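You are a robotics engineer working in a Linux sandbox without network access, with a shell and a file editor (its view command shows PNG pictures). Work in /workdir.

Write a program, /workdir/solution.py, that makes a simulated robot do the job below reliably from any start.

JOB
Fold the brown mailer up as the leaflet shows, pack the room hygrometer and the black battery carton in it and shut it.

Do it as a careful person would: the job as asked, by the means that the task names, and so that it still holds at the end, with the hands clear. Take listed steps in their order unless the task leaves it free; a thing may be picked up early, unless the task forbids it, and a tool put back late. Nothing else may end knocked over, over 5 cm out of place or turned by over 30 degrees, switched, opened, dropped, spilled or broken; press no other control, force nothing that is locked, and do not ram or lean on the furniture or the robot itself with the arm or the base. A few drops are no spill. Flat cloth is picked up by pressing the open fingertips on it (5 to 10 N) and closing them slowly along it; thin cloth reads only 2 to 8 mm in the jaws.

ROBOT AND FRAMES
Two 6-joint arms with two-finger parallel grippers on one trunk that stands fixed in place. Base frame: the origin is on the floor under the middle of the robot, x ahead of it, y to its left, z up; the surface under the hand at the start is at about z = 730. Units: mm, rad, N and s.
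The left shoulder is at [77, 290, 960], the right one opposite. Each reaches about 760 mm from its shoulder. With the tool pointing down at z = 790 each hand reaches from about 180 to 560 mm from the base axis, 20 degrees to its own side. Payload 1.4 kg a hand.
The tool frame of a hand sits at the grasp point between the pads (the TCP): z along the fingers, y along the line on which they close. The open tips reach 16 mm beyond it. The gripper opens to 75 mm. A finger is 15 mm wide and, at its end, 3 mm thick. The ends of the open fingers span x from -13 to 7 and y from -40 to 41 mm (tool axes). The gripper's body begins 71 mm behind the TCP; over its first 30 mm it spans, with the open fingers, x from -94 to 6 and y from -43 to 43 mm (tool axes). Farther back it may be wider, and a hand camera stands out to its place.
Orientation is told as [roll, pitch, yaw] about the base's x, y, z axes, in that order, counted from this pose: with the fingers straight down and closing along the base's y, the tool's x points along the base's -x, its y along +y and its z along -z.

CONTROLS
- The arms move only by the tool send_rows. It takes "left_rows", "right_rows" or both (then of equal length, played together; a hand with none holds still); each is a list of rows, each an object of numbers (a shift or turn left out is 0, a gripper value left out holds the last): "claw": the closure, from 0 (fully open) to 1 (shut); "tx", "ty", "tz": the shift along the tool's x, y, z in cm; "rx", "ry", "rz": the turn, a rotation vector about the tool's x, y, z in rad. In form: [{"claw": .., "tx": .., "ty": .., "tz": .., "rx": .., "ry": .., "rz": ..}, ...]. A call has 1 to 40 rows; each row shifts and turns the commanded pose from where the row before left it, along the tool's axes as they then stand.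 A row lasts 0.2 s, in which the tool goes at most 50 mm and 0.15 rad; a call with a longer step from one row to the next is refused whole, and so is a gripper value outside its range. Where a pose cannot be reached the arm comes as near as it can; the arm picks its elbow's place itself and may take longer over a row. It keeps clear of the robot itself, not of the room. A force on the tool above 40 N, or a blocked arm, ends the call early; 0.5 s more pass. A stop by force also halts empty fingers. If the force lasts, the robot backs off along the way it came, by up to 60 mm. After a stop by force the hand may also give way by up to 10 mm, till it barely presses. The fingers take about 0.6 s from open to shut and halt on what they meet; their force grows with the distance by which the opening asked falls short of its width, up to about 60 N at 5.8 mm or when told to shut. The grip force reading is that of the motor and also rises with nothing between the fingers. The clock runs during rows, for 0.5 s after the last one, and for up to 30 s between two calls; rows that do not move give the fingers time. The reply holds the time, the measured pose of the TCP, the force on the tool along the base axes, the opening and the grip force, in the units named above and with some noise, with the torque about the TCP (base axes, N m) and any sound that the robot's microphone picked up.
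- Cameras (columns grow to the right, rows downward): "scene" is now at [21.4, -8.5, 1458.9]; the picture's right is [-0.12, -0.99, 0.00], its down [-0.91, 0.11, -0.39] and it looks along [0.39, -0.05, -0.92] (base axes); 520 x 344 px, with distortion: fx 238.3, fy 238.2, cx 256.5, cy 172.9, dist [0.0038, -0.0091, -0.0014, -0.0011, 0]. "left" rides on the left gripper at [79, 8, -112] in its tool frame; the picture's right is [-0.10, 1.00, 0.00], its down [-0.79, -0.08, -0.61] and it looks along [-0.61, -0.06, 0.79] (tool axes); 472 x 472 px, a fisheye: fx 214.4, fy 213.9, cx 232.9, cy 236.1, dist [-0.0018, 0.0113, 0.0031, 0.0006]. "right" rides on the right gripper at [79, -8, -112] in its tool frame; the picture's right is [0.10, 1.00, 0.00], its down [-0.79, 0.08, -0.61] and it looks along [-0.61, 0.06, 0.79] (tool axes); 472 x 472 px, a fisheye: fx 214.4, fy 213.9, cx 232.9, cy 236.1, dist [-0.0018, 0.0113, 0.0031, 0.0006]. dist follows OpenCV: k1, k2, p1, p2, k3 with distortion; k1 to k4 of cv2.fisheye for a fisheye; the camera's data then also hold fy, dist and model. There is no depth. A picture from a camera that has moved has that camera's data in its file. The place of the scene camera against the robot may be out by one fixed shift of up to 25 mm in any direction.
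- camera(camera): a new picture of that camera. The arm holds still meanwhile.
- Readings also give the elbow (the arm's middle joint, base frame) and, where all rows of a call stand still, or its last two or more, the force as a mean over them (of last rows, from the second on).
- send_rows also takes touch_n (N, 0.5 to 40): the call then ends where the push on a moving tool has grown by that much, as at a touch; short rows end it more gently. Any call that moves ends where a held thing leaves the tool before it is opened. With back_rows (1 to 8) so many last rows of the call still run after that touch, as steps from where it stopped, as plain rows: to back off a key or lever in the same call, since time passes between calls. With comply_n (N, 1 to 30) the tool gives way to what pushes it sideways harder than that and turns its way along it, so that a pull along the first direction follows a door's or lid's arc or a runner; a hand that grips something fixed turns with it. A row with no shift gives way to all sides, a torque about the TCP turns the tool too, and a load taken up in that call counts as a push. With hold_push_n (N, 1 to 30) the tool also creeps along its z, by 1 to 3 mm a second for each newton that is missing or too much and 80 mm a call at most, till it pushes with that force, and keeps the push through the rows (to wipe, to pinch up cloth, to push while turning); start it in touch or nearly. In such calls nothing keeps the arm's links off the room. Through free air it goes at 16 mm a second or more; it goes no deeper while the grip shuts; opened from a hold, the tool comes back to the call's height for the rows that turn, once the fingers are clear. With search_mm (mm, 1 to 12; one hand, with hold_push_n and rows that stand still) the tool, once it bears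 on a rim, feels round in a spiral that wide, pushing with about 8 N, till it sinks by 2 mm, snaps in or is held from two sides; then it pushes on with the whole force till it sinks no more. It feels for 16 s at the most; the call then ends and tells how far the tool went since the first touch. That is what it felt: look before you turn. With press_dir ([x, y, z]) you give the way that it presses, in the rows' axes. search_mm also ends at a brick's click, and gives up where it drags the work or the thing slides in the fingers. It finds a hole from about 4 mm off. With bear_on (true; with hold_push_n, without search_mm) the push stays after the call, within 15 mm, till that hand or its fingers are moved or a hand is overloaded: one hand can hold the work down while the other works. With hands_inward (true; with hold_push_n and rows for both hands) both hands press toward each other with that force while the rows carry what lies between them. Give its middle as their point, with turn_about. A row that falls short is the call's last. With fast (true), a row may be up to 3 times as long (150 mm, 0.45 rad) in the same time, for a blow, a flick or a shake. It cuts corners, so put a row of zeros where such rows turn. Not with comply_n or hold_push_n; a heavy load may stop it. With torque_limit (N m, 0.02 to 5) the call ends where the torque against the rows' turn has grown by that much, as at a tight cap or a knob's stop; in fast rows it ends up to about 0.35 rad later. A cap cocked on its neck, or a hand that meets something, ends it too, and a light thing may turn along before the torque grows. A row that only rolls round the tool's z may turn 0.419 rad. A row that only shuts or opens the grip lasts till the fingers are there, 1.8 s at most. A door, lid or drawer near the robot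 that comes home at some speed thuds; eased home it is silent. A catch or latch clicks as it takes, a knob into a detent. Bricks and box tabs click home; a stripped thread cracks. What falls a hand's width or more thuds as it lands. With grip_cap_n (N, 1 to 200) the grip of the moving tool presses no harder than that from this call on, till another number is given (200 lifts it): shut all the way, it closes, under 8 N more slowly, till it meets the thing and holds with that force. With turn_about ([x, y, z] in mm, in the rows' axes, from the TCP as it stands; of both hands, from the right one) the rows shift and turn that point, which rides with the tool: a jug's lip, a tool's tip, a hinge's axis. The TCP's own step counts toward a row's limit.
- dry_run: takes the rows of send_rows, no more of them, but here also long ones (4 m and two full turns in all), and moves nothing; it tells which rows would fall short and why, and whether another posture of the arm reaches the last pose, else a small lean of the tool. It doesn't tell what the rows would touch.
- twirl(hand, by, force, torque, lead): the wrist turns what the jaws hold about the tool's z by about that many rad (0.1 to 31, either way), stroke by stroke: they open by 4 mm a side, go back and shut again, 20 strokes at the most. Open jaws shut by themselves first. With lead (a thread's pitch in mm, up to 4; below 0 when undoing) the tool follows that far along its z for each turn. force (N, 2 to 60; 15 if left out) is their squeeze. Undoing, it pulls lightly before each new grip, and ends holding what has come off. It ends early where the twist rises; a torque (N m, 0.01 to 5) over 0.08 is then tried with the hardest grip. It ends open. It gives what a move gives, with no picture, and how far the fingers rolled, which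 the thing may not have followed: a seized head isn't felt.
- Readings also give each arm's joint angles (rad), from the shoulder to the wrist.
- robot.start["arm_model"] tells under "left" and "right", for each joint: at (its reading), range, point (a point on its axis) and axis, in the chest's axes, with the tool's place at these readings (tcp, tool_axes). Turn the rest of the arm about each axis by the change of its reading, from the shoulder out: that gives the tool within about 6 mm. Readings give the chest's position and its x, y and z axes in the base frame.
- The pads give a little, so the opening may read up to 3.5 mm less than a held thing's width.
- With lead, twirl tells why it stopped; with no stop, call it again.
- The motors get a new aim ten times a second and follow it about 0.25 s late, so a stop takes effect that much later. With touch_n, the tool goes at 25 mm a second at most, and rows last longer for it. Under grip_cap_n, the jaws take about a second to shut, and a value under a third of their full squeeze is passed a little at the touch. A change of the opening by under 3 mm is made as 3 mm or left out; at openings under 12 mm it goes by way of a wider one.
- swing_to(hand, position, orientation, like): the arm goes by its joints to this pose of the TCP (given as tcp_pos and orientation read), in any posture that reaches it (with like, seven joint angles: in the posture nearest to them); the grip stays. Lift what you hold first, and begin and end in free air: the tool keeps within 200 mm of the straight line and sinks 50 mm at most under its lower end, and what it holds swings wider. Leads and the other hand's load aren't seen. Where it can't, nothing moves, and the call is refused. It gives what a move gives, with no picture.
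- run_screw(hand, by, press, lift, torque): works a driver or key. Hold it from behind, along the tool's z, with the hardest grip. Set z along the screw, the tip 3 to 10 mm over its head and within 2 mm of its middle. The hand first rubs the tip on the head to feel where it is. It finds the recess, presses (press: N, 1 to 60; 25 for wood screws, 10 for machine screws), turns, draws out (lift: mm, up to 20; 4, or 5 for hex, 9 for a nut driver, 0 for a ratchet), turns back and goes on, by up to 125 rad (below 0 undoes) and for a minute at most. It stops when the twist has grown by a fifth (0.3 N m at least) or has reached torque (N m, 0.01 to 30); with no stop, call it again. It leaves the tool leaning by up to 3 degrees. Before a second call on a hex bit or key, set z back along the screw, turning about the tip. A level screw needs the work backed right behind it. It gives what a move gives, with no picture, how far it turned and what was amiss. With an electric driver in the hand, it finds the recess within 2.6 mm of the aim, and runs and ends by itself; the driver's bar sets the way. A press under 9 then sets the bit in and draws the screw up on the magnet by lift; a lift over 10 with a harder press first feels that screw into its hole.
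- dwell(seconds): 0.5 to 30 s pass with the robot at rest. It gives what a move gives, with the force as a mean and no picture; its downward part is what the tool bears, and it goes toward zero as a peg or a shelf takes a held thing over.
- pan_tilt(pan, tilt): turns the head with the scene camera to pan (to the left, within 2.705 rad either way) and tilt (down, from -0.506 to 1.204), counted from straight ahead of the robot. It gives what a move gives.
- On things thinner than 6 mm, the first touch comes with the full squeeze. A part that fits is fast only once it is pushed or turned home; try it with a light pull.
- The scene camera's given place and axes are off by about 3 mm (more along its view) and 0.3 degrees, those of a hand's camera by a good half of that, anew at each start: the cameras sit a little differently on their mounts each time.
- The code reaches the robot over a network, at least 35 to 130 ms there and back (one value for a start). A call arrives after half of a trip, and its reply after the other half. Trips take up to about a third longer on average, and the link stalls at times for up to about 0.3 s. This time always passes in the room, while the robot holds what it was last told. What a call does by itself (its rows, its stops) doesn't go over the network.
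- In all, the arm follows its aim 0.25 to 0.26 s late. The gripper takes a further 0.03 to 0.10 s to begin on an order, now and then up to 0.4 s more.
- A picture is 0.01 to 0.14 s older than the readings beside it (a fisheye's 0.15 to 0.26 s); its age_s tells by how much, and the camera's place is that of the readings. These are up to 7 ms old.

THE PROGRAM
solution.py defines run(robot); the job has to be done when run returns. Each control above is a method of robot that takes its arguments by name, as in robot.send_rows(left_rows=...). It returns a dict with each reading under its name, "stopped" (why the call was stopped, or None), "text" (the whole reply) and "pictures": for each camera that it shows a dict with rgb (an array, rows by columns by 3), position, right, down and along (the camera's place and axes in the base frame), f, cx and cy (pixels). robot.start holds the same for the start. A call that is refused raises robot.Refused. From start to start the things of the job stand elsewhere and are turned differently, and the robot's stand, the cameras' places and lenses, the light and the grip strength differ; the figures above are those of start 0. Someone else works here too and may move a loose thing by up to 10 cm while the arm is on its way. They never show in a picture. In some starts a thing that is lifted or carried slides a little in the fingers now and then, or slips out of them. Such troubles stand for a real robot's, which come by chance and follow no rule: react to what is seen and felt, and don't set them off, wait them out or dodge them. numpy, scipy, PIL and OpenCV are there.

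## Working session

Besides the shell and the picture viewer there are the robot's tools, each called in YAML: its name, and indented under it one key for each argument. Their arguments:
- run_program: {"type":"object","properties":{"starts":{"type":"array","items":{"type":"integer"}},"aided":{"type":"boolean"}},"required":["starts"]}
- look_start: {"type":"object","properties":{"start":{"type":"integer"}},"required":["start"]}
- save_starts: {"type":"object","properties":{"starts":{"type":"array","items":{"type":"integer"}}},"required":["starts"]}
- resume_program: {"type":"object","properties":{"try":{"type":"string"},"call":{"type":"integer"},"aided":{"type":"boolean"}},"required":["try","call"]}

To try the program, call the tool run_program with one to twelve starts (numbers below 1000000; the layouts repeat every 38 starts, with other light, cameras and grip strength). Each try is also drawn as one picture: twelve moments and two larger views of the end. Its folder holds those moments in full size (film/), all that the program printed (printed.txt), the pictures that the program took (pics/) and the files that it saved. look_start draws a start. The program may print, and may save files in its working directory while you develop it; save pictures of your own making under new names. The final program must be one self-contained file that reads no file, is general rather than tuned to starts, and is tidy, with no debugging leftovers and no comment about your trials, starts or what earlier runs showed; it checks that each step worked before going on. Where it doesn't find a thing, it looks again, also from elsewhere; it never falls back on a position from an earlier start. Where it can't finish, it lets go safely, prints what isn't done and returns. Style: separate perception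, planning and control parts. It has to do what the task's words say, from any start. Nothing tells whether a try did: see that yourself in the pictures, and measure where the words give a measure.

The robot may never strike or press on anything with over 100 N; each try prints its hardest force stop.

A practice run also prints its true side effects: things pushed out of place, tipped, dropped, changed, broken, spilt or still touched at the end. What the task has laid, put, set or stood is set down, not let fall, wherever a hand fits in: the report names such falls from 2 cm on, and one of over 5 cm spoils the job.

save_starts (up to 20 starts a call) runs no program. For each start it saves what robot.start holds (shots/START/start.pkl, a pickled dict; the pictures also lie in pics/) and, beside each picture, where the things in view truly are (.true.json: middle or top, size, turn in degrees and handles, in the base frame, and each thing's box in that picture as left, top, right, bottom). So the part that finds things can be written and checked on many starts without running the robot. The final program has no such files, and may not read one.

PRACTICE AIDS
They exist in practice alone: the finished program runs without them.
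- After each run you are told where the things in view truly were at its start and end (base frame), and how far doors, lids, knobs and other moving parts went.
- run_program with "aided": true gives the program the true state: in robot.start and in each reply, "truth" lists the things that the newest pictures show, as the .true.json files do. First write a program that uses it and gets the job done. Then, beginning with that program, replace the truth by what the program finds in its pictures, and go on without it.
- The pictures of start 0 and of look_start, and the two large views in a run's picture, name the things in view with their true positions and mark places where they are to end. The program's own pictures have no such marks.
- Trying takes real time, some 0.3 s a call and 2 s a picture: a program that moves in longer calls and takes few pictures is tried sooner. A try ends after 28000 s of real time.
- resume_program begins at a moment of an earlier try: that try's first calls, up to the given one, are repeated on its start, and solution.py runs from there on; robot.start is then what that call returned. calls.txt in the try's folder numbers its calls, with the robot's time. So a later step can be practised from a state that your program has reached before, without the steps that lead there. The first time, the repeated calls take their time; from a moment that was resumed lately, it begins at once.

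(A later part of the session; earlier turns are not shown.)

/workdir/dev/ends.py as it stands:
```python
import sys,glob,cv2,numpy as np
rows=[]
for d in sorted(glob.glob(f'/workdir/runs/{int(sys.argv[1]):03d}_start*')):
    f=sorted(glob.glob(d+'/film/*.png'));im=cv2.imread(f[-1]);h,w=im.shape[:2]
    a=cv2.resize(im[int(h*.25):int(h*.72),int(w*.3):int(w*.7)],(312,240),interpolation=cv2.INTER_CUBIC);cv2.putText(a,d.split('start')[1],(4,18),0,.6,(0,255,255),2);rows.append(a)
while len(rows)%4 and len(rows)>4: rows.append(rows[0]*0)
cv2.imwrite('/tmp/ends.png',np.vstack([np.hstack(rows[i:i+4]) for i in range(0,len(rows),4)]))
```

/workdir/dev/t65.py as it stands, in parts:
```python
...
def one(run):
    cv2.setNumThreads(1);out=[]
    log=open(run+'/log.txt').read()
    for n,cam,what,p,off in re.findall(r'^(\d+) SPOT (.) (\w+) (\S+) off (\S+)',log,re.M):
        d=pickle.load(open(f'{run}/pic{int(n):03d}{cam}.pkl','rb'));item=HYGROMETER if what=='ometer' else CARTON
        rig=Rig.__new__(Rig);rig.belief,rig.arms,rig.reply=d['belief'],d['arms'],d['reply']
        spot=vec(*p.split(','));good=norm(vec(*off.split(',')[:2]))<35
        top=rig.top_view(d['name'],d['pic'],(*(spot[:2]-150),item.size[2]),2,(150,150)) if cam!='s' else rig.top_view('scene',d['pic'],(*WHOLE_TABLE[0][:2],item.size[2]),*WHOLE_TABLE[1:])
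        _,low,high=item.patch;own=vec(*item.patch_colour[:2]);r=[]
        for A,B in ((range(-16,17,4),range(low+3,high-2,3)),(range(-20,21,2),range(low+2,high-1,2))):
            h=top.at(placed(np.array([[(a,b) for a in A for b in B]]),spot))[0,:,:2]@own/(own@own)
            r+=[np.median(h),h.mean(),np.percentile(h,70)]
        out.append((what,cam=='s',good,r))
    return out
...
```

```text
truly, at the start (base frame, mm): brown mailer middle [425.0, 52.0, 731.0], turned 161.0 degrees; room hygrometer middle [396.0, 329.0, 740.0], turned -5.0 degrees; brown mailer inside top [423.0, 48.0, 733.0], turned 161.0 degrees; black battery carton middle [415.0, -328.0, 738.0], turned 134.0 degrees; brown mailer lid middle [362.0, -132.0, 731.0], turned to 0.0 degrees (shut 90.0, open 0.0); brown mailer tuck flap middle [332.0, -220.0, 731.0], turned to -0.0 degrees (shut 90.0, open 0.0); brown mailer back wall middle [393.0, -41.0, 731.0], turned to -0.0 degrees (shut 90.0, open 0.0); brown mailer left lid wing middle [476.0, -172.0, 731.0], turned to 0.0 degrees (shut 90.0, open 0.0); brown mailer right lid wing middle [247.0, -95.0, 731.0], turned to 0.0 degrees (shut 90.0, open 0.0); brown mailer right front ear middle [328.0, 187.0, 731.0], turned to -0.0 degrees (shut 90.0, open 0.0); brown mailer right wall top middle [259.0, 108.0, 731.0], turned to 0.0 degrees (shut 90.0, open 0.0); brown mailer right outer wall middle [292.0, 97.0, 731.0], turned to 0.0 degrees (shut 90.0, open 0.0); brown mailer right inner wall middle [226.0, 119.0, 731.0], turned to 0.0 degrees (shut 90.0, open 0.0); brown mailer left back ear middle [521.0, -83.0, 731.0], turned to 0.0 degrees (shut 90.0, open 0.0); brown mailer right back ear middle [266.0, 4.0, 731.0], turned to 0.0 degrees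 (shut 90.0, open 0.0); brown mailer front wall middle [456.0, 145.0, 731.0], turned to 0.0 degrees (shut 90.0, open 0.0)
truly, at the end (base frame, mm): brown mailer middle [551.0, -45.0, 732.0], turned -167.0 degrees; room hygrometer middle [396.0, 329.0, 740.0], turned -5.0 degrees; brown mailer inside top [552.0, -48.0, 733.0], turned -167.0 degrees; black battery carton middle [415.0, -328.0, 738.0], turned 134.0 degrees; blue plug middle [474.0, -500.0, 736.0], turned 0.0 degrees; spacer middle [484.0, 550.0, 743.0], turned -90.0 degrees; shield roof middle [495.0, 448.0, 738.0], turned -90.0 degrees; red plug middle [513.0, -528.0, 736.0], turned 0.0 degrees; spacer middle [528.0, 550.0, 743.0], turned -90.0 degrees; yellow plug middle [552.0, -500.0, 736.0], turned 0.0 degrees; right peg strip middle [550.0, 550.0, 736.0], turned -90.0 degrees; thumb nut middle [568.0, 480.0, 737.0], turned -90.0 degrees; shield base middle [515.0, 660.0, 787.0], turned -90.0 degrees; thumb nut middle [568.0, 420.0, 737.0], turned -90.0 degrees; spacer middle [572.0, 550.0, 743.0], turned -90.0 degrees; brown mailer right lid wing middle [478.0, -263.0, 732.0], turned to 0.5 degrees (shut 90.0, open 0.0)
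truly, parts that move: brown mailer lid turns from 90 (shut) to 0 (open) degrees: 0 at the start, 0 to 0.3 on the way, 0 at the end; brown mailer tuck flap turns from 90 (shut) to 0 (open) degrees: -0 at the start, -0 to 0.1 on the way, 0.1 at the end; brown mailer back wall turns from 90 (shut) to 0 (open) degrees: -0 at the start, -0.7 to -0 on the way, 0 at the end; brown mailer left lid wing turns from 90 (shut) to 0 (open) degrees: 0 at the start, 0 to 0 on the way, 0 at the end; brown mailer right lid wing turns from 90 (shut) to 0 (open) degrees: 0 at the start, 0 to 0.6 on the way, 0.5 at the end; brown mailer right front ear turns from 90 (shut) to 0 (open) degrees: -0 at the start, -0 to 0.1 on the way, 0.1 at the end; brown mailer right wall top turns from 90 (shut) to 0 (open) degrees: 0 at the start, -0.1 to 0 on the way, -0.1 at the end; brown mailer right outer wall turns from 90 (shut) to 0 (open) degrees: 0 at the start, 0 to 1.2 on the way, 0.1 at the end

start 55: the program ran to its end; ended at 778 s after 405 calls; force stops 1, the hardest at 40 N; side effects: none; picture: runs/117_start55/film.png
truly, at the start (base frame, mm): brown mailer middle [390.0, -73.0, 731.0], turned -78.0 degrees; room hygrometer middle [378.0, 293.0, 740.0], turned -157.0 degrees; brown mailer inside top [394.0, -72.0, 733.0], turned -78.0 degrees; black battery carton middle [416.0, -388.0, 738.0], turned 34.0 degrees; brown mailer left wall top middle [355.0, 98.0, 731.0], turned to 0.0 degrees (shut 90.0, open 0.0); brown mailer right front ear middle [323.0, -225.0, 731.0], turned to -0.0 degrees (shut 90.0, open 0.0); brown mailer left inner wall middle [348.0, 132.0, 731.0], turned to 0.0 degrees (shut 90.0, open 0.0); brown mailer left outer wall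 middle [362.0, 64.0, 731.0], turned to 0.0 degrees (shut 90.0, open 0.0); brown mailer right wall top middle [426.0, -244.0, 731.0], turned to 0.0 degrees (shut 90.0, open 0.0); brown mailer left front ear middle [268.0, 39.0, 731.0], turned to -0.0 degrees (shut 90.0, open 0.0); brown mailer right outer wall middle [419.0, -210.0, 731.0], turned to 0.0 degrees (shut 90.0, open 0.0); brown mailer right inner wall middle [433.0, -278.0, 731.0], turned to 0.0 degrees (shut 90.0, open 0.0); brown mailer left back ear middle [458.0, 79.0, 731.0], turned to 0.0 degrees (shut 90.0, open 0.0); brown mailer front wall middle [295.0, -93.0, 731.0], turned to 0.0 degrees (shut 90.0, open 0.0); brown mailer right back ear middle [513.0, -185.0, 731.0], turned to 0.0 degrees (shut 90.0, open 0.0); brown mailer back wall middle [486.0, -53.0, 731.0], turned to -0.0 degrees (shut 90.0, open 0.0)
truly, at the end (base frame, mm): brown mailer middle [421.0, -104.0, 731.0], turned -94.0 degrees; room hygrometer middle [415.0, -69.0, 743.0], turned -3.0 degrees; black battery carton middle [406.0, -153.0, 741.0], turned 177.0 degrees; blue plug middle [474.0, -500.0, 736.0], turned 0.0 degrees; spacer middle [484.0, 550.0, 743.0], turned -90.0 degrees; shield roof middle [495.0, 448.0, 738.0], turned -90.0 degrees; red plug middle [513.0, -528.0, 736.0], turned 0.0 degrees; brown mailer right wall top middle [415.0, -209.0, 795.0], turned to 81.2 degrees (shut 90.0, open 0.0); spacer middle [528.0, 550.0, 743.0], turned -90.0 degrees; brown mailer right outer wall middle [414.0, -212.0, 763.0], turned to 89.6 degrees (shut 90.0, open 0.0); brown mailer right inner wall middle [415.0, -205.0, 765.0], turned to 98.1 degrees (shut 90.0, open 0.0); yellow plug middle [552.0, -500.0, 736.0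], turned 0.0 degrees; brown mailer right lid wing middle [415.0, -199.0, 769.0], turned to 92.3 degrees (shut 90.0, open 0.0); right peg strip middle [550.0, 550.0, 736.0], turned -90.0 degrees; thumb nut middle [568.0, 480.0, 737.0], turned -90.0 degrees; shield base middle [515.0, 660.0, 787.0], turned -90.0 degrees
truly, parts that move: brown mailer left wall top turns from 90 (shut) to 0 (open) degrees: 0 at the start, 0 to 99.6 on the way, 82 at the end; brown mailer right front ear turns from 90 (shut) to 0 (open) degrees: -0 at the start, -11.6 to 171.7 on the way, 89.6 at the end; brown mailer left inner wall turns from 90 (shut) to 0 (open) degrees: 0 at the start, 0 to 105.8 on the way, 97.3 at the end; brown mailer left outer wall turns from 90 (shut) to 0 (open) degrees: 0 at the start, 0 to 90.4 on the way, 89.6 at the end; brown mailer right wall top turns from 90 (shut) to 0 (open) degrees: 0 at the start, -0.1 to 99.1 on the way, 81.2 at the end; brown mailer left front ear turns from 90 (shut) to 0 (open) degrees: -0 at the start, -28.8 to 172 on the way, 89.6 at the end; brown mailer right outer wall turns from 90 (shut) to 0 (open) degrees: 0 at the start, -1.7 to 90.4 on the way, 89.6 at the end; brown mailer right inner wall turns from 90 (shut) to 0 (open) degrees: 0 at the start, -0.1 to 99.8 on the way, 98.1 at the end

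start 56: the program ran to its end; ended at 720 s after 368 calls; force stops 0; side effects: none; picture: runs/117_start56/film.png
truly, at the start (base frame, mm): brown mailer middle [357.0, 118.0, 731.0], turned -110.0 degrees; room hygrometer middle [358.0, 457.0, 740.0], turned -158.0 degrees; brown mailer inside top [361.0, 116.0, 733.0], turned -110.0 degrees; black battery carton middle [449.0, -223.0, 738.0], turned -90.0 degrees; blue plug middle [474.0, -350.0, 736.0], turned 0.0 degrees; red plug middle [513.0, -378.0, 736.0], turned 0.0 degrees; brown mailer left front ear middle [313.0, 278.0, 731.0], turned to -0.0 degrees (shut 90.0, open 0.0); yellow plug middle [552.0, -350.0, 736.0], turned 0.0 degrees; brown mailer left outer wall middle [406.0, 249.0, 731.0], turned to 0.0 degrees (shut 90.0, open 0.0); brown mailer front wall middle [266.0, 152.0, 731.0], turned to 0.0 degrees (shut 90.0, open 0.0); brown mailer left wall top middle [418.0, 282.0, 731.0], turned to 0.0 degrees (shut 90.0, open 0.0); green plug middle [591.0, -380.0, 735.0], turned 0.0 degrees; brown mailer left inner wall middle [430.0, 314.0, 731.0], turned to 0.0 degrees (shut 90.0, open 0.0); brown mailer left back ear middle [495.0, 211.0, 731.0], turned to 0.0 degrees (shut 90.0, open 0.0); brown mailer back wall middle [449.0, 84.0, 731.0], turned to -0.0 degrees (shut 90.0, open 0.0); brown mailer right front ear middle [220.0, 25.0, 731.0], turned to -0.0 degrees (shut 90.0, open 0.0)
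truly, at the end (base frame, mm): brown mailer middle [375.0, 59.0, 731.0], turned -91.0 degrees; room hygrometer middle [365.0, 105.0, 743.0], turned -1.0 degrees; black battery carton middle [364.0, 11.0, 741.0], turned -2.0 degrees; blue plug middle [474.0, -350.0, 736.0], turned 0.0 degrees; shield roof middle [495.0, 598.0, 738.0], turned -90.0 degrees; red plug middle [513.0, -378.0, 736.0], turned 0.0 degrees; brown mailer left wall top middle [376.0, 165.0, 795.0], turned to 82.3 degrees (shut 90.0, open 0.0); brown mailer left front ear middle [339.0, 165.0, 762.0], turned to 89.6 degrees (shut 90.0, open 0.0); spacer middle [484.0, 700.0, 743.0], turned -90.0 degrees; brown mailer left outer wall middle [376.0, 168.0, 763.0], turned to 89.6 degrees (shut 90.0, open 0.0); thumb nut middle [568.0, 570.0, 737.0], turned -90.0 degrees; brown mailer left inner wall middle [376.0, 161.0, 764.0], turned to 97.0 degrees (shut 90.0, open 0.0); brown mailer left lid wing middle [376.0, 157.0, 769.0], turned to 89.1 degrees (shut 90.0, open 0.0); yellow plug middle [552.0, -350.0, 736.0], turned 0.0 degrees; thumb nut middle [568.0, 630.0, 737.0], turned -90.0 degrees; spacer middle [528.0, 700.0, 743.0], turned -90.0 degrees
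truly, parts that move: brown mailer left front ear turns from 90 (shut) to 0 (open) degrees: -0 at the start, -27.9 to 171.7 on the way, 89.6 at the end; brown mailer left outer wall turns from 90 (shut) to 0 (open) degrees: 0 at the start, -0.8 to 90.4 on the way, 89.6 at the end; brown mailer front wall turns from 90 (shut) to 0 (open) degrees: 0 at the start, 0 to 148.8 on the way, 89.2 at the end; brown mailer left wall top turns from 90 (shut) to 0 (open) degrees: 0 at the start, 0 to 99.7 on the way, 82.3 at the end; brown mailer left inner wall turns from 90 (shut) to 0 (open) degrees: 0 at the start, 0 to 104.8 on the way, 97 at the end; brown mailer left back ear turns from 90 (shut) to 0 (open) degrees: 0 at the start, 0 to 162.3 on the way, 89.6 at the end; brown mailer back wall turns from 90 (shut) to 0 (open) degrees: -0 at the start, -0.1 to 91.2 on the way, 91.2 at the end; brown mailer right front ear turns from 90 (shut) to 0 (open) degrees: -0 at the start, -27.9 to 171.6 on the way, 89.6 at the end

start 57: the program ran to its end; ended at 709 s after 367 calls; force stops 0; side effects: none; picture: runs/117_start57/film.png
truly, at the start (base frame, mm): brown mailer middle [435.0, -72.0, 731.0], turned -106.0 degrees; room hygrometer middle [457.0, 234.0, 740.0], turned -85.0 degrees; brown mailer inside top [439.0, -74.0, 733.0], turned -106.0 degrees; black battery carton middle [439.0, -444.0, 738.0], turned -17.0 degrees; brown mailer right wall top middle [387.0, -241.0, 731.0], turned to 0.0 degrees (shut 90.0, open 0.0); brown mailer right outer wall middle [397.0, -207.0, 731.0], turned to 0.0 degrees (shut 90.0, open 0.0); brown mailer right inner wall middle [378.0, -274.0, 731.0], turned to 0.0 degrees (shut 90.0, open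 0.0); brown mailer right front ear middle [305.0, -176.0, 731.0], turned to -0.0 degrees (shut 90.0, open 0.0); brown mailer left front ear middle [379.0, 84.0, 731.0], turned to -0.0 degrees (shut 90.0, open 0.0); brown mailer front wall middle [341.0, -46.0, 731.0], turned to 0.0 degrees (shut 90.0, open 0.0); brown mailer right back ear middle [491.0, -229.0, 731.0], turned to 0.0 degrees (shut 90.0, open 0.0); brown mailer left outer wall middle [474.0, 62.0, 731.0], turned to 0.0 degrees (shut 90.0, open 0.0); brown mailer back wall middle [530.0, -99.0, 731.0], turned to -0.0 degrees (shut 90.0, open 0.0); brown mailer left wall top middle [483.0, 96.0, 731.0], turned to 0.0 degrees (shut 90.0, open 0.0); brown mailer right lid wing middle [591.0, -242.0, 731.0], turned to 0.0 degrees (shut 90.0, open 0.0); brown mailer left inner wall middle [493.0, 129.0, 731.0], turned to 0.0 degrees (shut 90.0, open 0.0)
truly, at the end (base frame, mm): brown mailer middle [404.0, -57.0, 731.0], turned -92.0 degrees; spacer middle [534.0, 500.0, 743.0], turned -90.0 degrees; blue plug middle [524.0, -550.0, 736.0], turned 0.0 degrees; shield roof middle [545.0, 398.0, 738.0], turned -90.0 degrees; brown mailer right wall top middle [400.0, -162.0, 795.0], turned to 82.2 degrees (shut 90.0, open 0.0); spacer middle [578.0, 500.0, 743.0], turned -90.0 degrees; shield base middle [565.0, 610.0, 787.0], turned -90.0 degrees; red plug middle [563.0, -578.0, 736.0], turned 0.0 degrees; brown mailer right outer wall middle [400.0, -165.0, 763.0], turned to 89.6 degrees (shut 90.0, open 0.0); brown mailer right inner wall middle [400.0, -158.0, 764.0], turned to 97.1 degrees (shut 90.0, open 0.0); brown mailer right lid wing middle [400.0, -152.0, 769.0], turned to 94.9 degrees (shut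 90.0, open 0.0); right peg strip middle [600.0, 500.0, 736.0], turned -90.0 degrees; spacer middle [622.0, 500.0, 743.0], turned -90.0 degrees; yellow plug middle [602.0, -550.0, 736.0], turned 0.0 degrees; thumb nut middle [618.0, 430.0, 737.0], turned -90.0 degrees; thumb nut middle [618.0, 370.0, 737.0], turned -90.0 degrees
truly, parts that move: brown mailer right wall top turns from 90 (shut) to 0 (open) degrees: 0 at the start, 0 to 99.1 on the way, 82.2 at the end; brown mailer right outer wall turns from 90 (shut) to 0 (open) degrees: 0 at the start, -0.4 to 90.4 on the way, 89.6 at the end; brown mailer right inner wall turns from 90 (shut) to 0 (open) degrees: 0 at the start, 0 to 109.3 on the way, 97.1 at the end; brown mailer right front ear turns from 90 (shut) to 0 (open) degrees: -0 at the start, -21.8 to 172 on the way, 89.6 at the end; brown mailer left front ear turns from 90 (shut) to 0 (open) degrees: -0 at the start, -21.8 to 172 on the way, 89.6 at the end; brown mailer front wall turns from 90 (shut) to 0 (open) degrees: 0 at the start, 0 to 146.3 on the way, 89.2 at the end; brown mailer right back ear turns from 90 (shut) to 0 (open) degrees: 0 at the start, 0 to 170.2 on the way, 89.6 at the end; brown mailer left outer wall turns from 90 (shut) to 0 (open) degrees: 0 at the start, 0 to 90.4 on the way, 89.6 at the end

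start 58: the program ran to its end; ended at 766 s after 386 calls; force stops 0; side effects: none; picture: runs/117_start58/film.png
truly, at the start (base frame, mm): brown mailer middle [414.0, -91.0, 731.0], turned -73.0 degrees; room hygrometer middle [514.0, 261.0, 740.0], turned 60.0 degrees; brown mailer inside top [418.0, -90.0, 733.0], turned -73.0 degrees; black battery carton middle [493.0, -397.0, 738.0], turned -121.0 degrees; brown mailer left inner wall middle [354.0, 109.0, 731.0], turned to 0.0 degrees (shut 90.0, open 0.0); brown mailer left wall top middle [364.0, 76.0, 731.0], turned to 0.0 degrees (shut 90.0, open 0.0); brown mailer left outer wall middle [374.0, 43.0, 731.0], turned to 0.0 degrees (shut 90.0, open 0.0); brown mailer left front ear middle [283.0, 10.0, 731.0], turned to -0.0 degrees (shut 90.0, open 0.0); brown mailer left back ear middle [468.0, 66.0, 731.0], turned to 0.0 degrees (shut 90.0, open 0.0); brown mailer front wall middle [321.0, -119.0, 731.0], turned to 0.0 degrees (shut 90.0, open 0.0); brown mailer back wall middle [508.0, -63.0, 731.0], turned to -0.0 degrees (shut 90.0, open 0.0); blue plug middle [524.0, -500.0, 736.0], turned 0.0 degrees; brown mailer left lid wing middle [567.0, 81.0, 731.0], turned to 0.0 degrees (shut 90.0, open 0.0); red plug middle [563.0, -528.0, 736.0], turned 0.0 degrees; brown mailer lid middle [601.0, -35.0, 731.0], turned to 0.0 degrees (shut 90.0, open 0.0); yellow plug middle [602.0, -500.0, 736.0], turned 0.0 degrees
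truly, at the end (base frame, mm): brown mailer middle [390.0, -47.0, 731.0], turned -91.0 degrees; black battery carton middle [378.0, -99.0, 741.0], turned -3.0 degrees; blue plug middle [524.0, -500.0, 736.0], turned 0.0 degrees; spacer middle [534.0, 550.0, 743.0], turned -90.0 degrees; shield roof middle [545.0, 448.0, 738.0], turned -90.0 degrees; red plug middle [563.0, -528.0, 736.0], turned 0.0 degrees; brown mailer right wall top middle [387.0, -152.0, 795.0], turned to 80.9 degrees (shut 90.0, open 0.0); spacer middle [578.0, 550.0, 743.0], turned -90.0 degrees; brown mailer right outer wall middle [387.0, -156.0, 763.0], turned to 89.6 degrees (shut 90.0, open 0.0); brown mailer right inner wall middle [388.0, -149.0, 765.0], turned to 98.4 degrees (shut 90.0, open 0.0); yellow plug middle [602.0, -500.0, 736.0], turned 0.0 degrees; brown mailer right lid wing middle [387.0, -142.0, 769.0], turned to 95.7 degrees (shut 90.0, open 0.0); right peg strip middle [600.0, 550.0, 736.0], turned -90.0 degrees; shield base middle [565.0, 660.0, 787.0], turned -90.0 degrees; thumb nut middle [618.0, 480.0, 737.0], turned -90.0 degrees; thumb nut middle [618.0, 420.0, 737.0], turned -90.0 degrees
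truly, parts that move: brown mailer left inner wall turns from 90 (shut) to 0 (open) degrees: 0 at the start, 0 to 105.1 on the way, 97.4 at the end; brown mailer left wall top turns from 90 (shut) to 0 (open) degrees: 0 at the start, -0.1 to 99.4 on the way, 81.9 at the end; brown mailer left outer wall turns from 90 (shut) to 0 (open) degrees: 0 at the start, 0 to 90.4 on the way, 89.6 at the end; brown mailer left front ear turns from 90 (shut) to 0 (open) degrees: -0 at the start, -25 to 172 on the way, 89.6 at the end; brown mailer left back ear turns from 90 (shut) to 0 (open) degrees: 0 at the start, 0 to 169.1 on the way, 89.6 at the end; brown mailer front wall turns from 90 (shut) to 0 (open) degrees: 0 at the start, 0 to 147.5 on the way, 89.2 at the end; brown mailer back wall turns from 90 (shut) to 0 (open) degrees: -0 at the start, -0.1 to 91.2 on the way, 91.2 at the end; brown mailer left lid wing turns from 90 (shut) to 0 (open) degrees: 0 at the start, 0 to 172 on the way, 90.6 at the end

start 60: the program ran to its end; ended at 923 s after 481 calls; force stops 5, the hardest at 53 N; side effects: none; picture: runs/117_start60/film.png
truly, at the start (base frame, mm): brown mailer middle [399.0, 198.0, 731.0], turned -60.0 degrees; room hygrometer middle [385.0, 477.0, 740.0], turned 33.0 degrees; brown mailer inside top [403.0, 200.0, 733.0], turned -60.0 degrees; black battery carton middle [356.0, -237.0, 738.0], turned 122.0 degrees; blue plug middle [424.0, -350.0, 736.0], turned 0.0 degrees; red plug middle [463.0, -378.0, 736.0], turned 0.0 degrees; yellow plug middle [502.0, -350.0, 736.0], turned 0.0 degrees; green plug middle [541.0, -380.0, 735.0], turned 0.0 degrees; brown mailer left inner wall middle [296.0, 380.0, 731.0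], turned to 0.0 degrees (shut 90.0, open 0.0); brown mailer left wall top middle [313.0, 350.0, 731.0], turned to 0.0 degrees (shut 90.0, open 0.0); brown mailer left outer wall middle [330.0, 319.0, 731.0], turned to 0.0 degrees (shut 90.0, open 0.0); shield roof middle [445.0, 598.0, 738.0], turned -90.0 degrees; brown mailer left front ear middle [249.0, 267.0, 731.0], turned to -0.0 degrees (shut 90.0, open 0.0); brown mailer left back ear middle [417.0, 363.0, 731.0], turned to 0.0 degrees (shut 90.0, open 0.0); thumb nut middle [518.0, 570.0, 737.0], turned -90.0 degrees; thumb nut middle [518.0, 630.0, 737.0], turned -90.0 degrees
truly, at the end (base frame, mm): brown mailer middle [374.0, 79.0, 731.0], turned -91.0 degrees; black battery carton middle [360.0, 28.0, 741.0], turned 179.0 degrees; blue plug middle [424.0, -350.0, 736.0], turned 0.0 degrees; shield roof middle [445.0, 598.0, 738.0], turned -90.0 degrees; red plug middle [463.0, -378.0, 736.0], turned 0.0 degrees; thumb nut middle [518.0, 570.0, 737.0], turned -90.0 degrees; brown mailer left wall top middle [376.0, 184.0, 795.0], turned to 82.0 degrees (shut 90.0, open 0.0); yellow plug middle [502.0, -350.0, 736.0], turned 0.0 degrees; brown mailer left front ear middle [339.0, 184.0, 762.0], turned to 89.6 degrees (shut 90.0, open 0.0); brown mailer left outer wall middle [376.0, 187.0, 763.0], turned to 89.6 degrees (shut 90.0, open 0.0); thumb nut middle [518.0, 630.0, 737.0], turned -90.0 degrees; green plug middle [541.0, -380.0, 735.0], turned 0.0 degrees; brown mailer left inner wall middle [376.0, 180.0, 764.0], turned to 97.2 degrees (shut 90.0, open 0.0); brown mailer left lid wing middle [375.0, 176.0, 769.0], turned to 90.0 degrees (shut 90.0, open 0.0); right peg strip middle [500.0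, 700.0, 736.0], turned -90.0 degrees; spacer middle [522.0, 700.0, 743.0], turned -90.0 degrees
truly, parts that move: brown mailer left inner wall turns from 90 (shut) to 0 (open) degrees: 0 at the start, 0 to 110.1 on the way, 97.2 at the end; brown mailer left wall top turns from 90 (shut) to 0 (open) degrees: 0 at the start, 0 to 98.5 on the way, 82 at the end; brown mailer left outer wall turns from 90 (shut) to 0 (open) degrees: 0 at the start, -0.5 to 90.4 on the way, 89.6 at the end; brown mailer left front ear turns from 90 (shut) to 0 (open) degrees: -0 at the start, -26.5 to 172 on the way, 89.6 at the end; brown mailer left back ear turns from 90 (shut) to 0 (open) degrees: 0 at the start, 0 to 166 on the way, 89.6 at the end; brown mailer left lid wing turns from 90 (shut) to 0 (open) degrees: 0 at the start, 0 to 172 on the way, 90 at the end; brown mailer front wall turns from 90 (shut) to 0 (open) degrees: 0 at the start, 0 to 148 on the way, 89.2 at the end; brown mailer back wall turns from 90 (shut) to 0 (open) degrees: -0 at the start, -1.2 to 91.2 on the way, 91.1 at the end

start 61: the program ran to its end; ended at 728 s after 388 calls; force stops 0; side effects: none; picture: runs/117_start61/film.png
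truly, at the start (base frame, mm): brown mailer middle [355.0, -6.0, 731.0], turned -119.0 degrees; room hygrometer middle [314.0, 364.0, 740.0], turned 46.0 degrees; brown mailer inside top [358.0, -8.0, 733.0], turned -119.0 degrees; black battery carton middle [340.0, -296.0, 738.0], turned 10.0 degrees; brown mailer left front ear middle [334.0, 159.0, 731.0], turned to -0.0 degrees (shut 90.0, open 0.0); brown mailer left wall top middle [438.0, 148.0, 731.0], turned to 0.0 degrees (shut 90.0, open 0.0); brown mailer left inner wall middle [455.0, 178.0, 731.0], turned to 0.0 degrees (shut 90.0, open 0.0); brown mailer left outer wall middle [422.0, 117.0, 731.0], turned to 0.0 degrees (shut 90.0, open 0.0); brown mailer right outer wall middle [287.0, -128.0, 731.0], turned to 0.0 degrees (shut 90.0, open 0.0); brown mailer right wall top middle [271.0, -159.0, 731.0], turned to 0.0 degrees (shut 90.0, open 0.0); brown mailer left back ear middle [504.0, 66.0, 731.0], turned to 0.0 degrees (shut 90.0, open 0.0); brown mailer right back ear middle [375.0, -170.0, 731.0], turned to 0.0 degrees (shut 90.0, open 0.0); brown mailer right inner wall middle [254.0, -189.0, 731.0], turned to 0.0 degrees (shut 90.0, open 0.0); brown mailer front wall middle [269.0, 41.0, 731.0], turned to 0.0 degrees (shut 90.0, open 0.0); brown mailer right front ear middle [205.0, -78.0, 731.0], turned to -0.0 degrees (shut 90.0, open 0.0); brown mailer back wall middle [441.0, -53.0, 731.0], turned to -0.0 degrees (shut 90.0, open 0.0)
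truly, at the end (base frame, mm): brown mailer middle [387.0, 17.0, 731.0], turned -96.0 degrees; black battery carton middle [372.0, -32.0, 741.0], turned 174.0 degrees; blue plug middle [424.0, -450.0, 736.0], turned 0.0 degrees; shield roof middle [445.0, 498.0, 738.0], turned -90.0 degrees; red plug middle [463.0, -478.0, 736.0], turned 0.0 degrees; spacer middle [434.0, 600.0, 743.0], turned -90.0 degrees; spacer middle [478.0, 600.0, 743.0], turned -90.0 degrees; yellow plug middle [502.0, -450.0, 736.0], turned 0.0 degrees; thumb nut middle [518.0, 470.0, 737.0], turned -90.0 degrees; thumb nut middle [518.0, 530.0, 737.0], turned -90.0 degrees; right peg strip middle [500.0, 600.0, 736.0], turned -90.0 degrees; green plug middle [541.0, -480.0, 735.0], turned 0.0 degrees; spacer middle [522.0, 600.0, 743.0], turned -90.0 degrees; shield base middle [465.0, 710.0, 787.0], turned -90.0 degrees; solar cell middle [578.0, 500.0, 735.0], turned -90.0 degrees; spacer middle [566.0, 600.0, 743.0], turned -90.0 degrees
truly, parts that move: brown mailer left front ear turns from 90 (shut) to 0 (open) degrees: -0 at the start, -25.5 to 172 on the way, 89.6 at the end; brown mailer left wall top turns from 90 (shut) to 0 (open) degrees: 0 at the start, 0 to 99.5 on the way, 81.5 at the end; brown mailer left inner wall turns from 90 (shut) to 0 (open) degrees: 0 at the start, 0 to 109.4 on the way, 97.8 at the end; brown mailer left outer wall turns from 90 (shut) to 0 (open) degrees: 0 at the start, 0 to 90.4 on the way, 89.6 at the end; brown mailer right outer wall turns from 90 (shut) to 0 (open) degrees: 0 at the start, 0 to 90.4 on the way, 89.6 at the end; brown mailer right wall top turns from 90 (shut) to 0 (open) degrees: 0 at the start, 0 to 99.5 on the way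, 81.2 at the end; brown mailer left back ear turns from 90 (shut) to 0 (open) degrees: 0 at the start, 0 to 167.2 on the way, 89.6 at the end; brown mailer right back ear turns from 90 (shut) to 0 (open) degrees: 0 at the start, 0 to 168.6 on the way, 89.6 at the end

start 62: the program ran to its end; ended at 763 s after 394 calls; force stops 0; side effects: none; picture: runs/117_start62/film.png
truly, at the start (base frame, mm): brown mailer middle [359.0, 28.0, 731.0], turned -87.0 degrees; room hygrometer middle [452.0, 359.0, 740.0], turned 58.0 degrees; brown mailer inside top [363.0, 28.0, 733.0], turned -87.0 degrees; black battery carton middle [382.0, -278.0, 738.0], turned 76.0 degrees; brown mailer right wall top middle [369.0, -147.0, 731.0], turned to 0.0 degrees (shut 90.0, open 0.0); brown mailer right inner wall middle [371.0, -181.0, 731.0], turned to 0.0 degrees (shut 90.0, open 0.0); brown mailer left outer wall middle [351.0, 167.0, 731.0], turned to 0.0 degrees (shut 90.0, open 0.0); brown mailer right outer wall middle [367.0, -112.0, 731.0], turned to 0.0 degrees (shut 90.0, open 0.0); brown mailer left wall top middle [348.0, 202.0, 731.0], turned to 0.0 degrees (shut 90.0, open 0.0); brown mailer left back ear middle [447.0, 168.0, 731.0], turned to 0.0 degrees (shut 90.0, open 0.0); brown mailer left inner wall middle [346.0, 236.0, 731.0], turned to 0.0 degrees (shut 90.0, open 0.0); brown mailer right front ear middle [270.0, -113.0, 731.0], turned to -0.0 degrees (shut 90.0, open 0.0); brown mailer left front ear middle [254.0, 156.0, 731.0], turned to -0.0 degrees (shut 90.0, open 0.0); brown mailer right back ear middle [463.0, -101.0, 731.0], turned to 0.0 degrees (shut 90.0, open 0.0); brown mailer back wall middle [457.0, 34.0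, 731.0], turned to -0.0 degrees (shut 90.0, open 0.0); brown mailer front wall middle [261.0, 22.0, 731.0], turned to 0.0 degrees (shut 90.0, open 0.0)
truly, at the end (base frame, mm): brown mailer middle [394.0, 17.0, 731.0], turned -91.0 degrees; black battery carton middle [383.0, -31.0, 741.0], turned 178.0 degrees; blue plug middle [474.0, -450.0, 736.0], turned 0.0 degrees; shield roof middle [495.0, 498.0, 738.0], turned -90.0 degrees; spacer middle [484.0, 600.0, 743.0], turned -90.0 degrees; red plug middle [513.0, -478.0, 736.0], turned 0.0 degrees; spacer middle [528.0, 600.0, 743.0], turned -90.0 degrees; yellow plug middle [552.0, -450.0, 736.0], turned 0.0 degrees; thumb nut middle [568.0, 470.0, 737.0], turned -90.0 degrees; thumb nut middle [568.0, 530.0, 737.0], turned -90.0 degrees; right peg strip middle [550.0, 600.0, 736.0], turned -90.0 degrees; spacer middle [572.0, 600.0, 743.0], turned -90.0 degrees; green plug middle [591.0, -480.0, 735.0], turned 0.0 degrees; shield base middle [515.0, 710.0, 787.0], turned -90.0 degrees; brown mailer left wall top middle [397.0, 122.0, 795.0], turned to 81.3 degrees (shut 90.0, open 0.0); brown mailer left front ear middle [360.0, 123.0, 762.0], turned to 89.6 degrees (shut 90.0, open 0.0)
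truly, parts that move: brown mailer right wall top turns from 90 (shut) to 0 (open) degrees: 0 at the start, 0 to 98.1 on the way, 82 at the end; brown mailer right inner wall turns from 90 (shut) to 0 (open) degrees: 0 at the start, 0 to 107.3 on the way, 97.3 at the end; brown mailer left outer wall turns from 90 (shut) to 0 (open) degrees: 0 at the start, -0.5 to 90.4 on the way, 89.6 at the end; brown mailer right outer wall turns from 90 (shut) to 0 (open) degrees: 0 at the start, 0 to 90.4 on the way, 89.6 at the end; brown mailer left wall top turns from 90 (shut) to 0 (open) degrees: 0 at the start, 0 to 99 on the way, 81.3 at the end; brown mailer left back ear turns from 90 (shut) to 0 (open) degrees: 0 at the start, 0 to 172 on the way, 89.6 at the end; brown mailer left inner wall turns from 90 (shut) to 0 (open) degrees: 0 at the start, 0 to 110.4 on the way, 98 at the end; brown mailer right front ear turns from 90 (shut) to 0 (open) degrees: -0 at the start, -20.6 to 171.4 on the way, 89.6 at the end

start 63: the program ran to its end; ended at 685 s after 347 calls; force stops 0; side effects: none; picture: runs/117_start63/film.png
truly, at the start (base frame, mm): brown mailer middle [310.0, 91.0, 731.0], turned -112.0 degrees; room hygrometer middle [346.0, 425.0, 740.0], turned -19.0 degrees; brown mailer inside top [314.0, 90.0, 733.0], turned -112.0 degrees; black battery carton middle [397.0, -221.0, 738.0], turned -36.0 degrees; brown mailer right outer wall middle [258.0, -39.0, 731.0], turned to 0.0 degrees (shut 90.0, open 0.0); brown mailer right wall top middle [246.0, -71.0, 731.0], turned to 0.0 degrees (shut 90.0, open 0.0); brown mailer left outer wall middle [361.0, 221.0, 731.0], turned to 0.0 degrees (shut 90.0, open 0.0); brown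 mailer left wall top middle [374.0, 254.0, 731.0], turned to 0.0 degrees (shut 90.0, open 0.0); brown mailer right inner wall middle [233.0, -103.0, 731.0], turned to 0.0 degrees (shut 90.0, open 0.0); brown mailer left front ear middle [270.0, 252.0, 731.0], turned to -0.0 degrees (shut 90.0, open 0.0); brown mailer right back ear middle [350.0, -70.0, 731.0], turned to 0.0 degrees (shut 90.0, open 0.0); brown mailer left inner wall middle [387.0, 286.0, 731.0], turned to 0.0 degrees (shut 90.0, open 0.0); brown mailer right front ear middle [170.0, 2.0, 731.0], turned to -0.0 degrees (shut 90.0, open 0.0); brown mailer left back ear middle [450.0, 181.0, 731.0], turned to 0.0 degrees (shut 90.0, open 0.0); brown mailer front wall middle [219.0, 127.0, 731.0], turned to 0.0 degrees (shut 90.0, open 0.0); brown mailer back wall middle [401.0, 55.0, 731.0], turned to -0.0 degrees (shut 90.0, open 0.0)
truly, at the end (base frame, mm): brown mailer middle [378.0, 62.0, 731.0], turned -91.0 degrees; black battery carton middle [367.0, 14.0, 741.0], turned -3.0 degrees; blue plug middle [424.0, -350.0, 736.0], turned 0.0 degrees; shield roof middle [445.0, 598.0, 738.0], turned -90.0 degrees; red plug middle [463.0, -378.0, 736.0], turned 0.0 degrees; thumb nut middle [518.0, 570.0, 737.0], turned -90.0 degrees; yellow plug middle [502.0, -350.0, 736.0], turned 0.0 degrees; thumb nut middle [518.0, 630.0, 737.0], turned -90.0 degrees; green plug middle [541.0, -380.0, 735.0], turned 0.0 degrees; brown mailer left wall top middle [381.0, 167.0, 795.0], turned to 83.3 degrees (shut 90.0, open 0.0); brown mailer left front ear middle [344.0, 168.0, 762.0], turned to 89.6 degrees (shut 90.0, open 0.0); brown mailer left outer wall middle [381.0, 170.0, 763.0], turned to 89.6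 degrees (shut 90.0, open 0.0); brown mailer left inner wall middle [381.0, 163.0, 764.0], turned to 96.0 degrees (shut 90.0, open 0.0); brown mailer left lid wing middle [380.0, 159.0, 769.0], turned to 90.3 degrees (shut 90.0, open 0.0); right peg strip middle [500.0, 700.0, 736.0], turned -90.0 degrees; spacer middle [522.0, 700.0, 743.0], turned -90.0 degrees
truly, parts that move: brown mailer right outer wall turns from 90 (shut) to 0 (open) degrees: 0 at the start, -0.4 to 90.4 on the way, 89.6 at the end; brown mailer right wall top turns from 90 (shut) to 0 (open) degrees: 0 at the start, 0 to 99 on the way, 81.2 at the end; brown mailer left outer wall turns from 90 (shut) to 0 (open) degrees: 0 at the start, -0.4 to 90.4 on the way, 89.6 at the end; brown mailer left wall top turns from 90 (shut) to 0 (open) degrees: 0 at the start, 0 to 98.7 on the way, 83.3 at the end; brown mailer right inner wall turns from 90 (shut) to 0 (open) degrees: 0 at the start, 0 to 110.4 on the way, 98.1 at the end; brown mailer left front ear turns from 90 (shut) to 0 (open) degrees: -0 at the start, -24.2 to 172 on the way, 89.6 at the end; brown mailer right back ear turns from 90 (shut) to 0 (open) degrees: 0 at the start, 0 to 172 on the way, 89.6 at the end; brown mailer left inner wall turns from 90 (shut) to 0 (open) degrees: 0 at the start, 0 to 99.3 on the way, 96 at the end
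```

```bash
cd /workdir; grep '!!\|EXC\|END' runs/117_*/log.txt | sed 's/runs\/117_start//; s/\/log.txt//' | cut -c1-220; python3 dev/ends.py 117
```

```text
50:!! The mailer is folded, packed and shut. 
50:END 378 ro=90 rfe=90 rt=80 ri=99 rbe=90 lbe=90 li=98 lt=81 rw=93 lo=90 lw=90 B=91 L=91 T=89 lfe=90 F=89
51:!! The mailer is folded, packed and shut. 
51:END 368 ro=90 rt=81 ri=99 rfe=90 rbe=90 lo=90 lt=82 lfe=90 li=98 F=89 lbe=90 B=91 rw=95 lw=89 L=91 T=89
52:!! The mailer is folded, packed and shut. 
52:END 386 F=89 lfe=90 rfe=90 lo=90 lt=82 ro=90 li=97 rt=80 ri=99 rbe=90 rw=94 lbe=90 B=91 lw=90 L=91 T=89
54:!! Trouble in raising the front wall: a pose was out of reach ['raise_front:61', 'lay_out:39', 'drag:124', 'play:176']
54:!! Trouble in raising the front wall: the front wall does not stay up ['raise_front:64']
54:!! Trouble in raising the front wall: the front wall does not stay up ['raise_front:64']
54:!! Trouble in raising the front wall: the front wall does not stay up ['raise_front:64']
54:!! Not done: raising the front wall; setting the front wall upright; folding the ears of one side; folding the ears of the other side; rolling one side wall; rolling the other side wall; packing the hygr 
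54:END 533 L=0 T=0 B=0 lw=0 rw=0 rfe=0 rt=-0 ro=0 ri=-0 lbe=0 rbe=0 F=24 lfe=0 lo=0 lt=0
55:!! Trouble in packing the hygrometer: stopped in row 11 (left hand): the held thing left the tool; the commanded pose is now the measured one ['pack_hygrometer:143', 'pack:139', 'put_in:517', 'move:194']
55:!! The mailer is folded, packed and shut. 
55:END 405 lt=82 rfe=90 li=97 lo=90 rt=81 lfe=90 ro=90 ri=98 lbe=90 F=89 rbe=90 B=91 lw=91 L=91 rw=92 T=88
56:!! The mailer is folded, packed and shut. 
56:END 368 lfe=90 lo=90 F=89 lt=82 li=97 lbe=90 B=91 rfe=90 rbe=90 rt=81 ri=99 ro=90 rw=94 lw=89 L=91 T=89
57:!! The mailer is folded, packed and shut. 
57:END 367 rt=82 ro=90 ri=97 rfe=90 lfe=90 F=89 rbe=90 lo=90 B=91 lt=80 rw=95 li=99 lbe=90 L=91 lw=91 T=89
58:!! The mailer is folded, packed and shut. 
58:END 386 li=97 lt=82 lo=90 lfe=90 lbe=90 F=89 B=91 lw=91 L=91 rfe=90 ri=98 rt=81 ro=90 rbe=90 rw=96 T=89
60:!! Trouble in raising the front wall: stopped in row 4 (left hand): the arm was blocked (hand on something outside); the commanded pose is now the measured one ['raise_front:62', 'pinch_front:159', 'move:194', 'play:1
60:!! Trouble in packing the hygrometer: the room hygrometer is not where it was ['pack_hygrometer:143', 'pack:139', 'pick:496']
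60:!! The mailer is folded, packed and shut. 
60:END 481 li=97 lt=82 lo=90 lfe=90 lbe=90 lw=90 F=89 B=91 rfe=90 ro=90 rt=80 rbe=90 L=91 ri=99 rw=94 T=89
61:!! The mailer is folded, packed and shut. 
61:END 388 lfe=90 lt=82 li=98 lo=90 ro=90 rt=81 lbe=90 rbe=90 ri=98 F=89 rfe=90 B=91 rw=95 lw=92 L=91 T=88
62:!! Trouble in raising the front wall: stopped in row 4 (left hand): the arm was blocked (hand on something outside); the commanded pose is now the measured one ['raise_front:62', 'pinch_front:159', 'move:194', 'play:1
62:!! The mailer is folded, packed and shut. 
62:END 394 rt=82 ri=97 lo=90 ro=90 lt=81 lbe=90 li=98 rfe=90 lfe=90 rbe=90 B=91 F=89 rw=95 lw=90 L=91 T=89
63:!! The mailer is folded, packed and shut. 
63:END 347 ro=90 rt=81 lo=90 lt=83 ri=98 lfe=90 rbe=90 li=96 rfe=90 lbe=90 F=89 B=91 rw=93 lw=90 L=91 T=89
```

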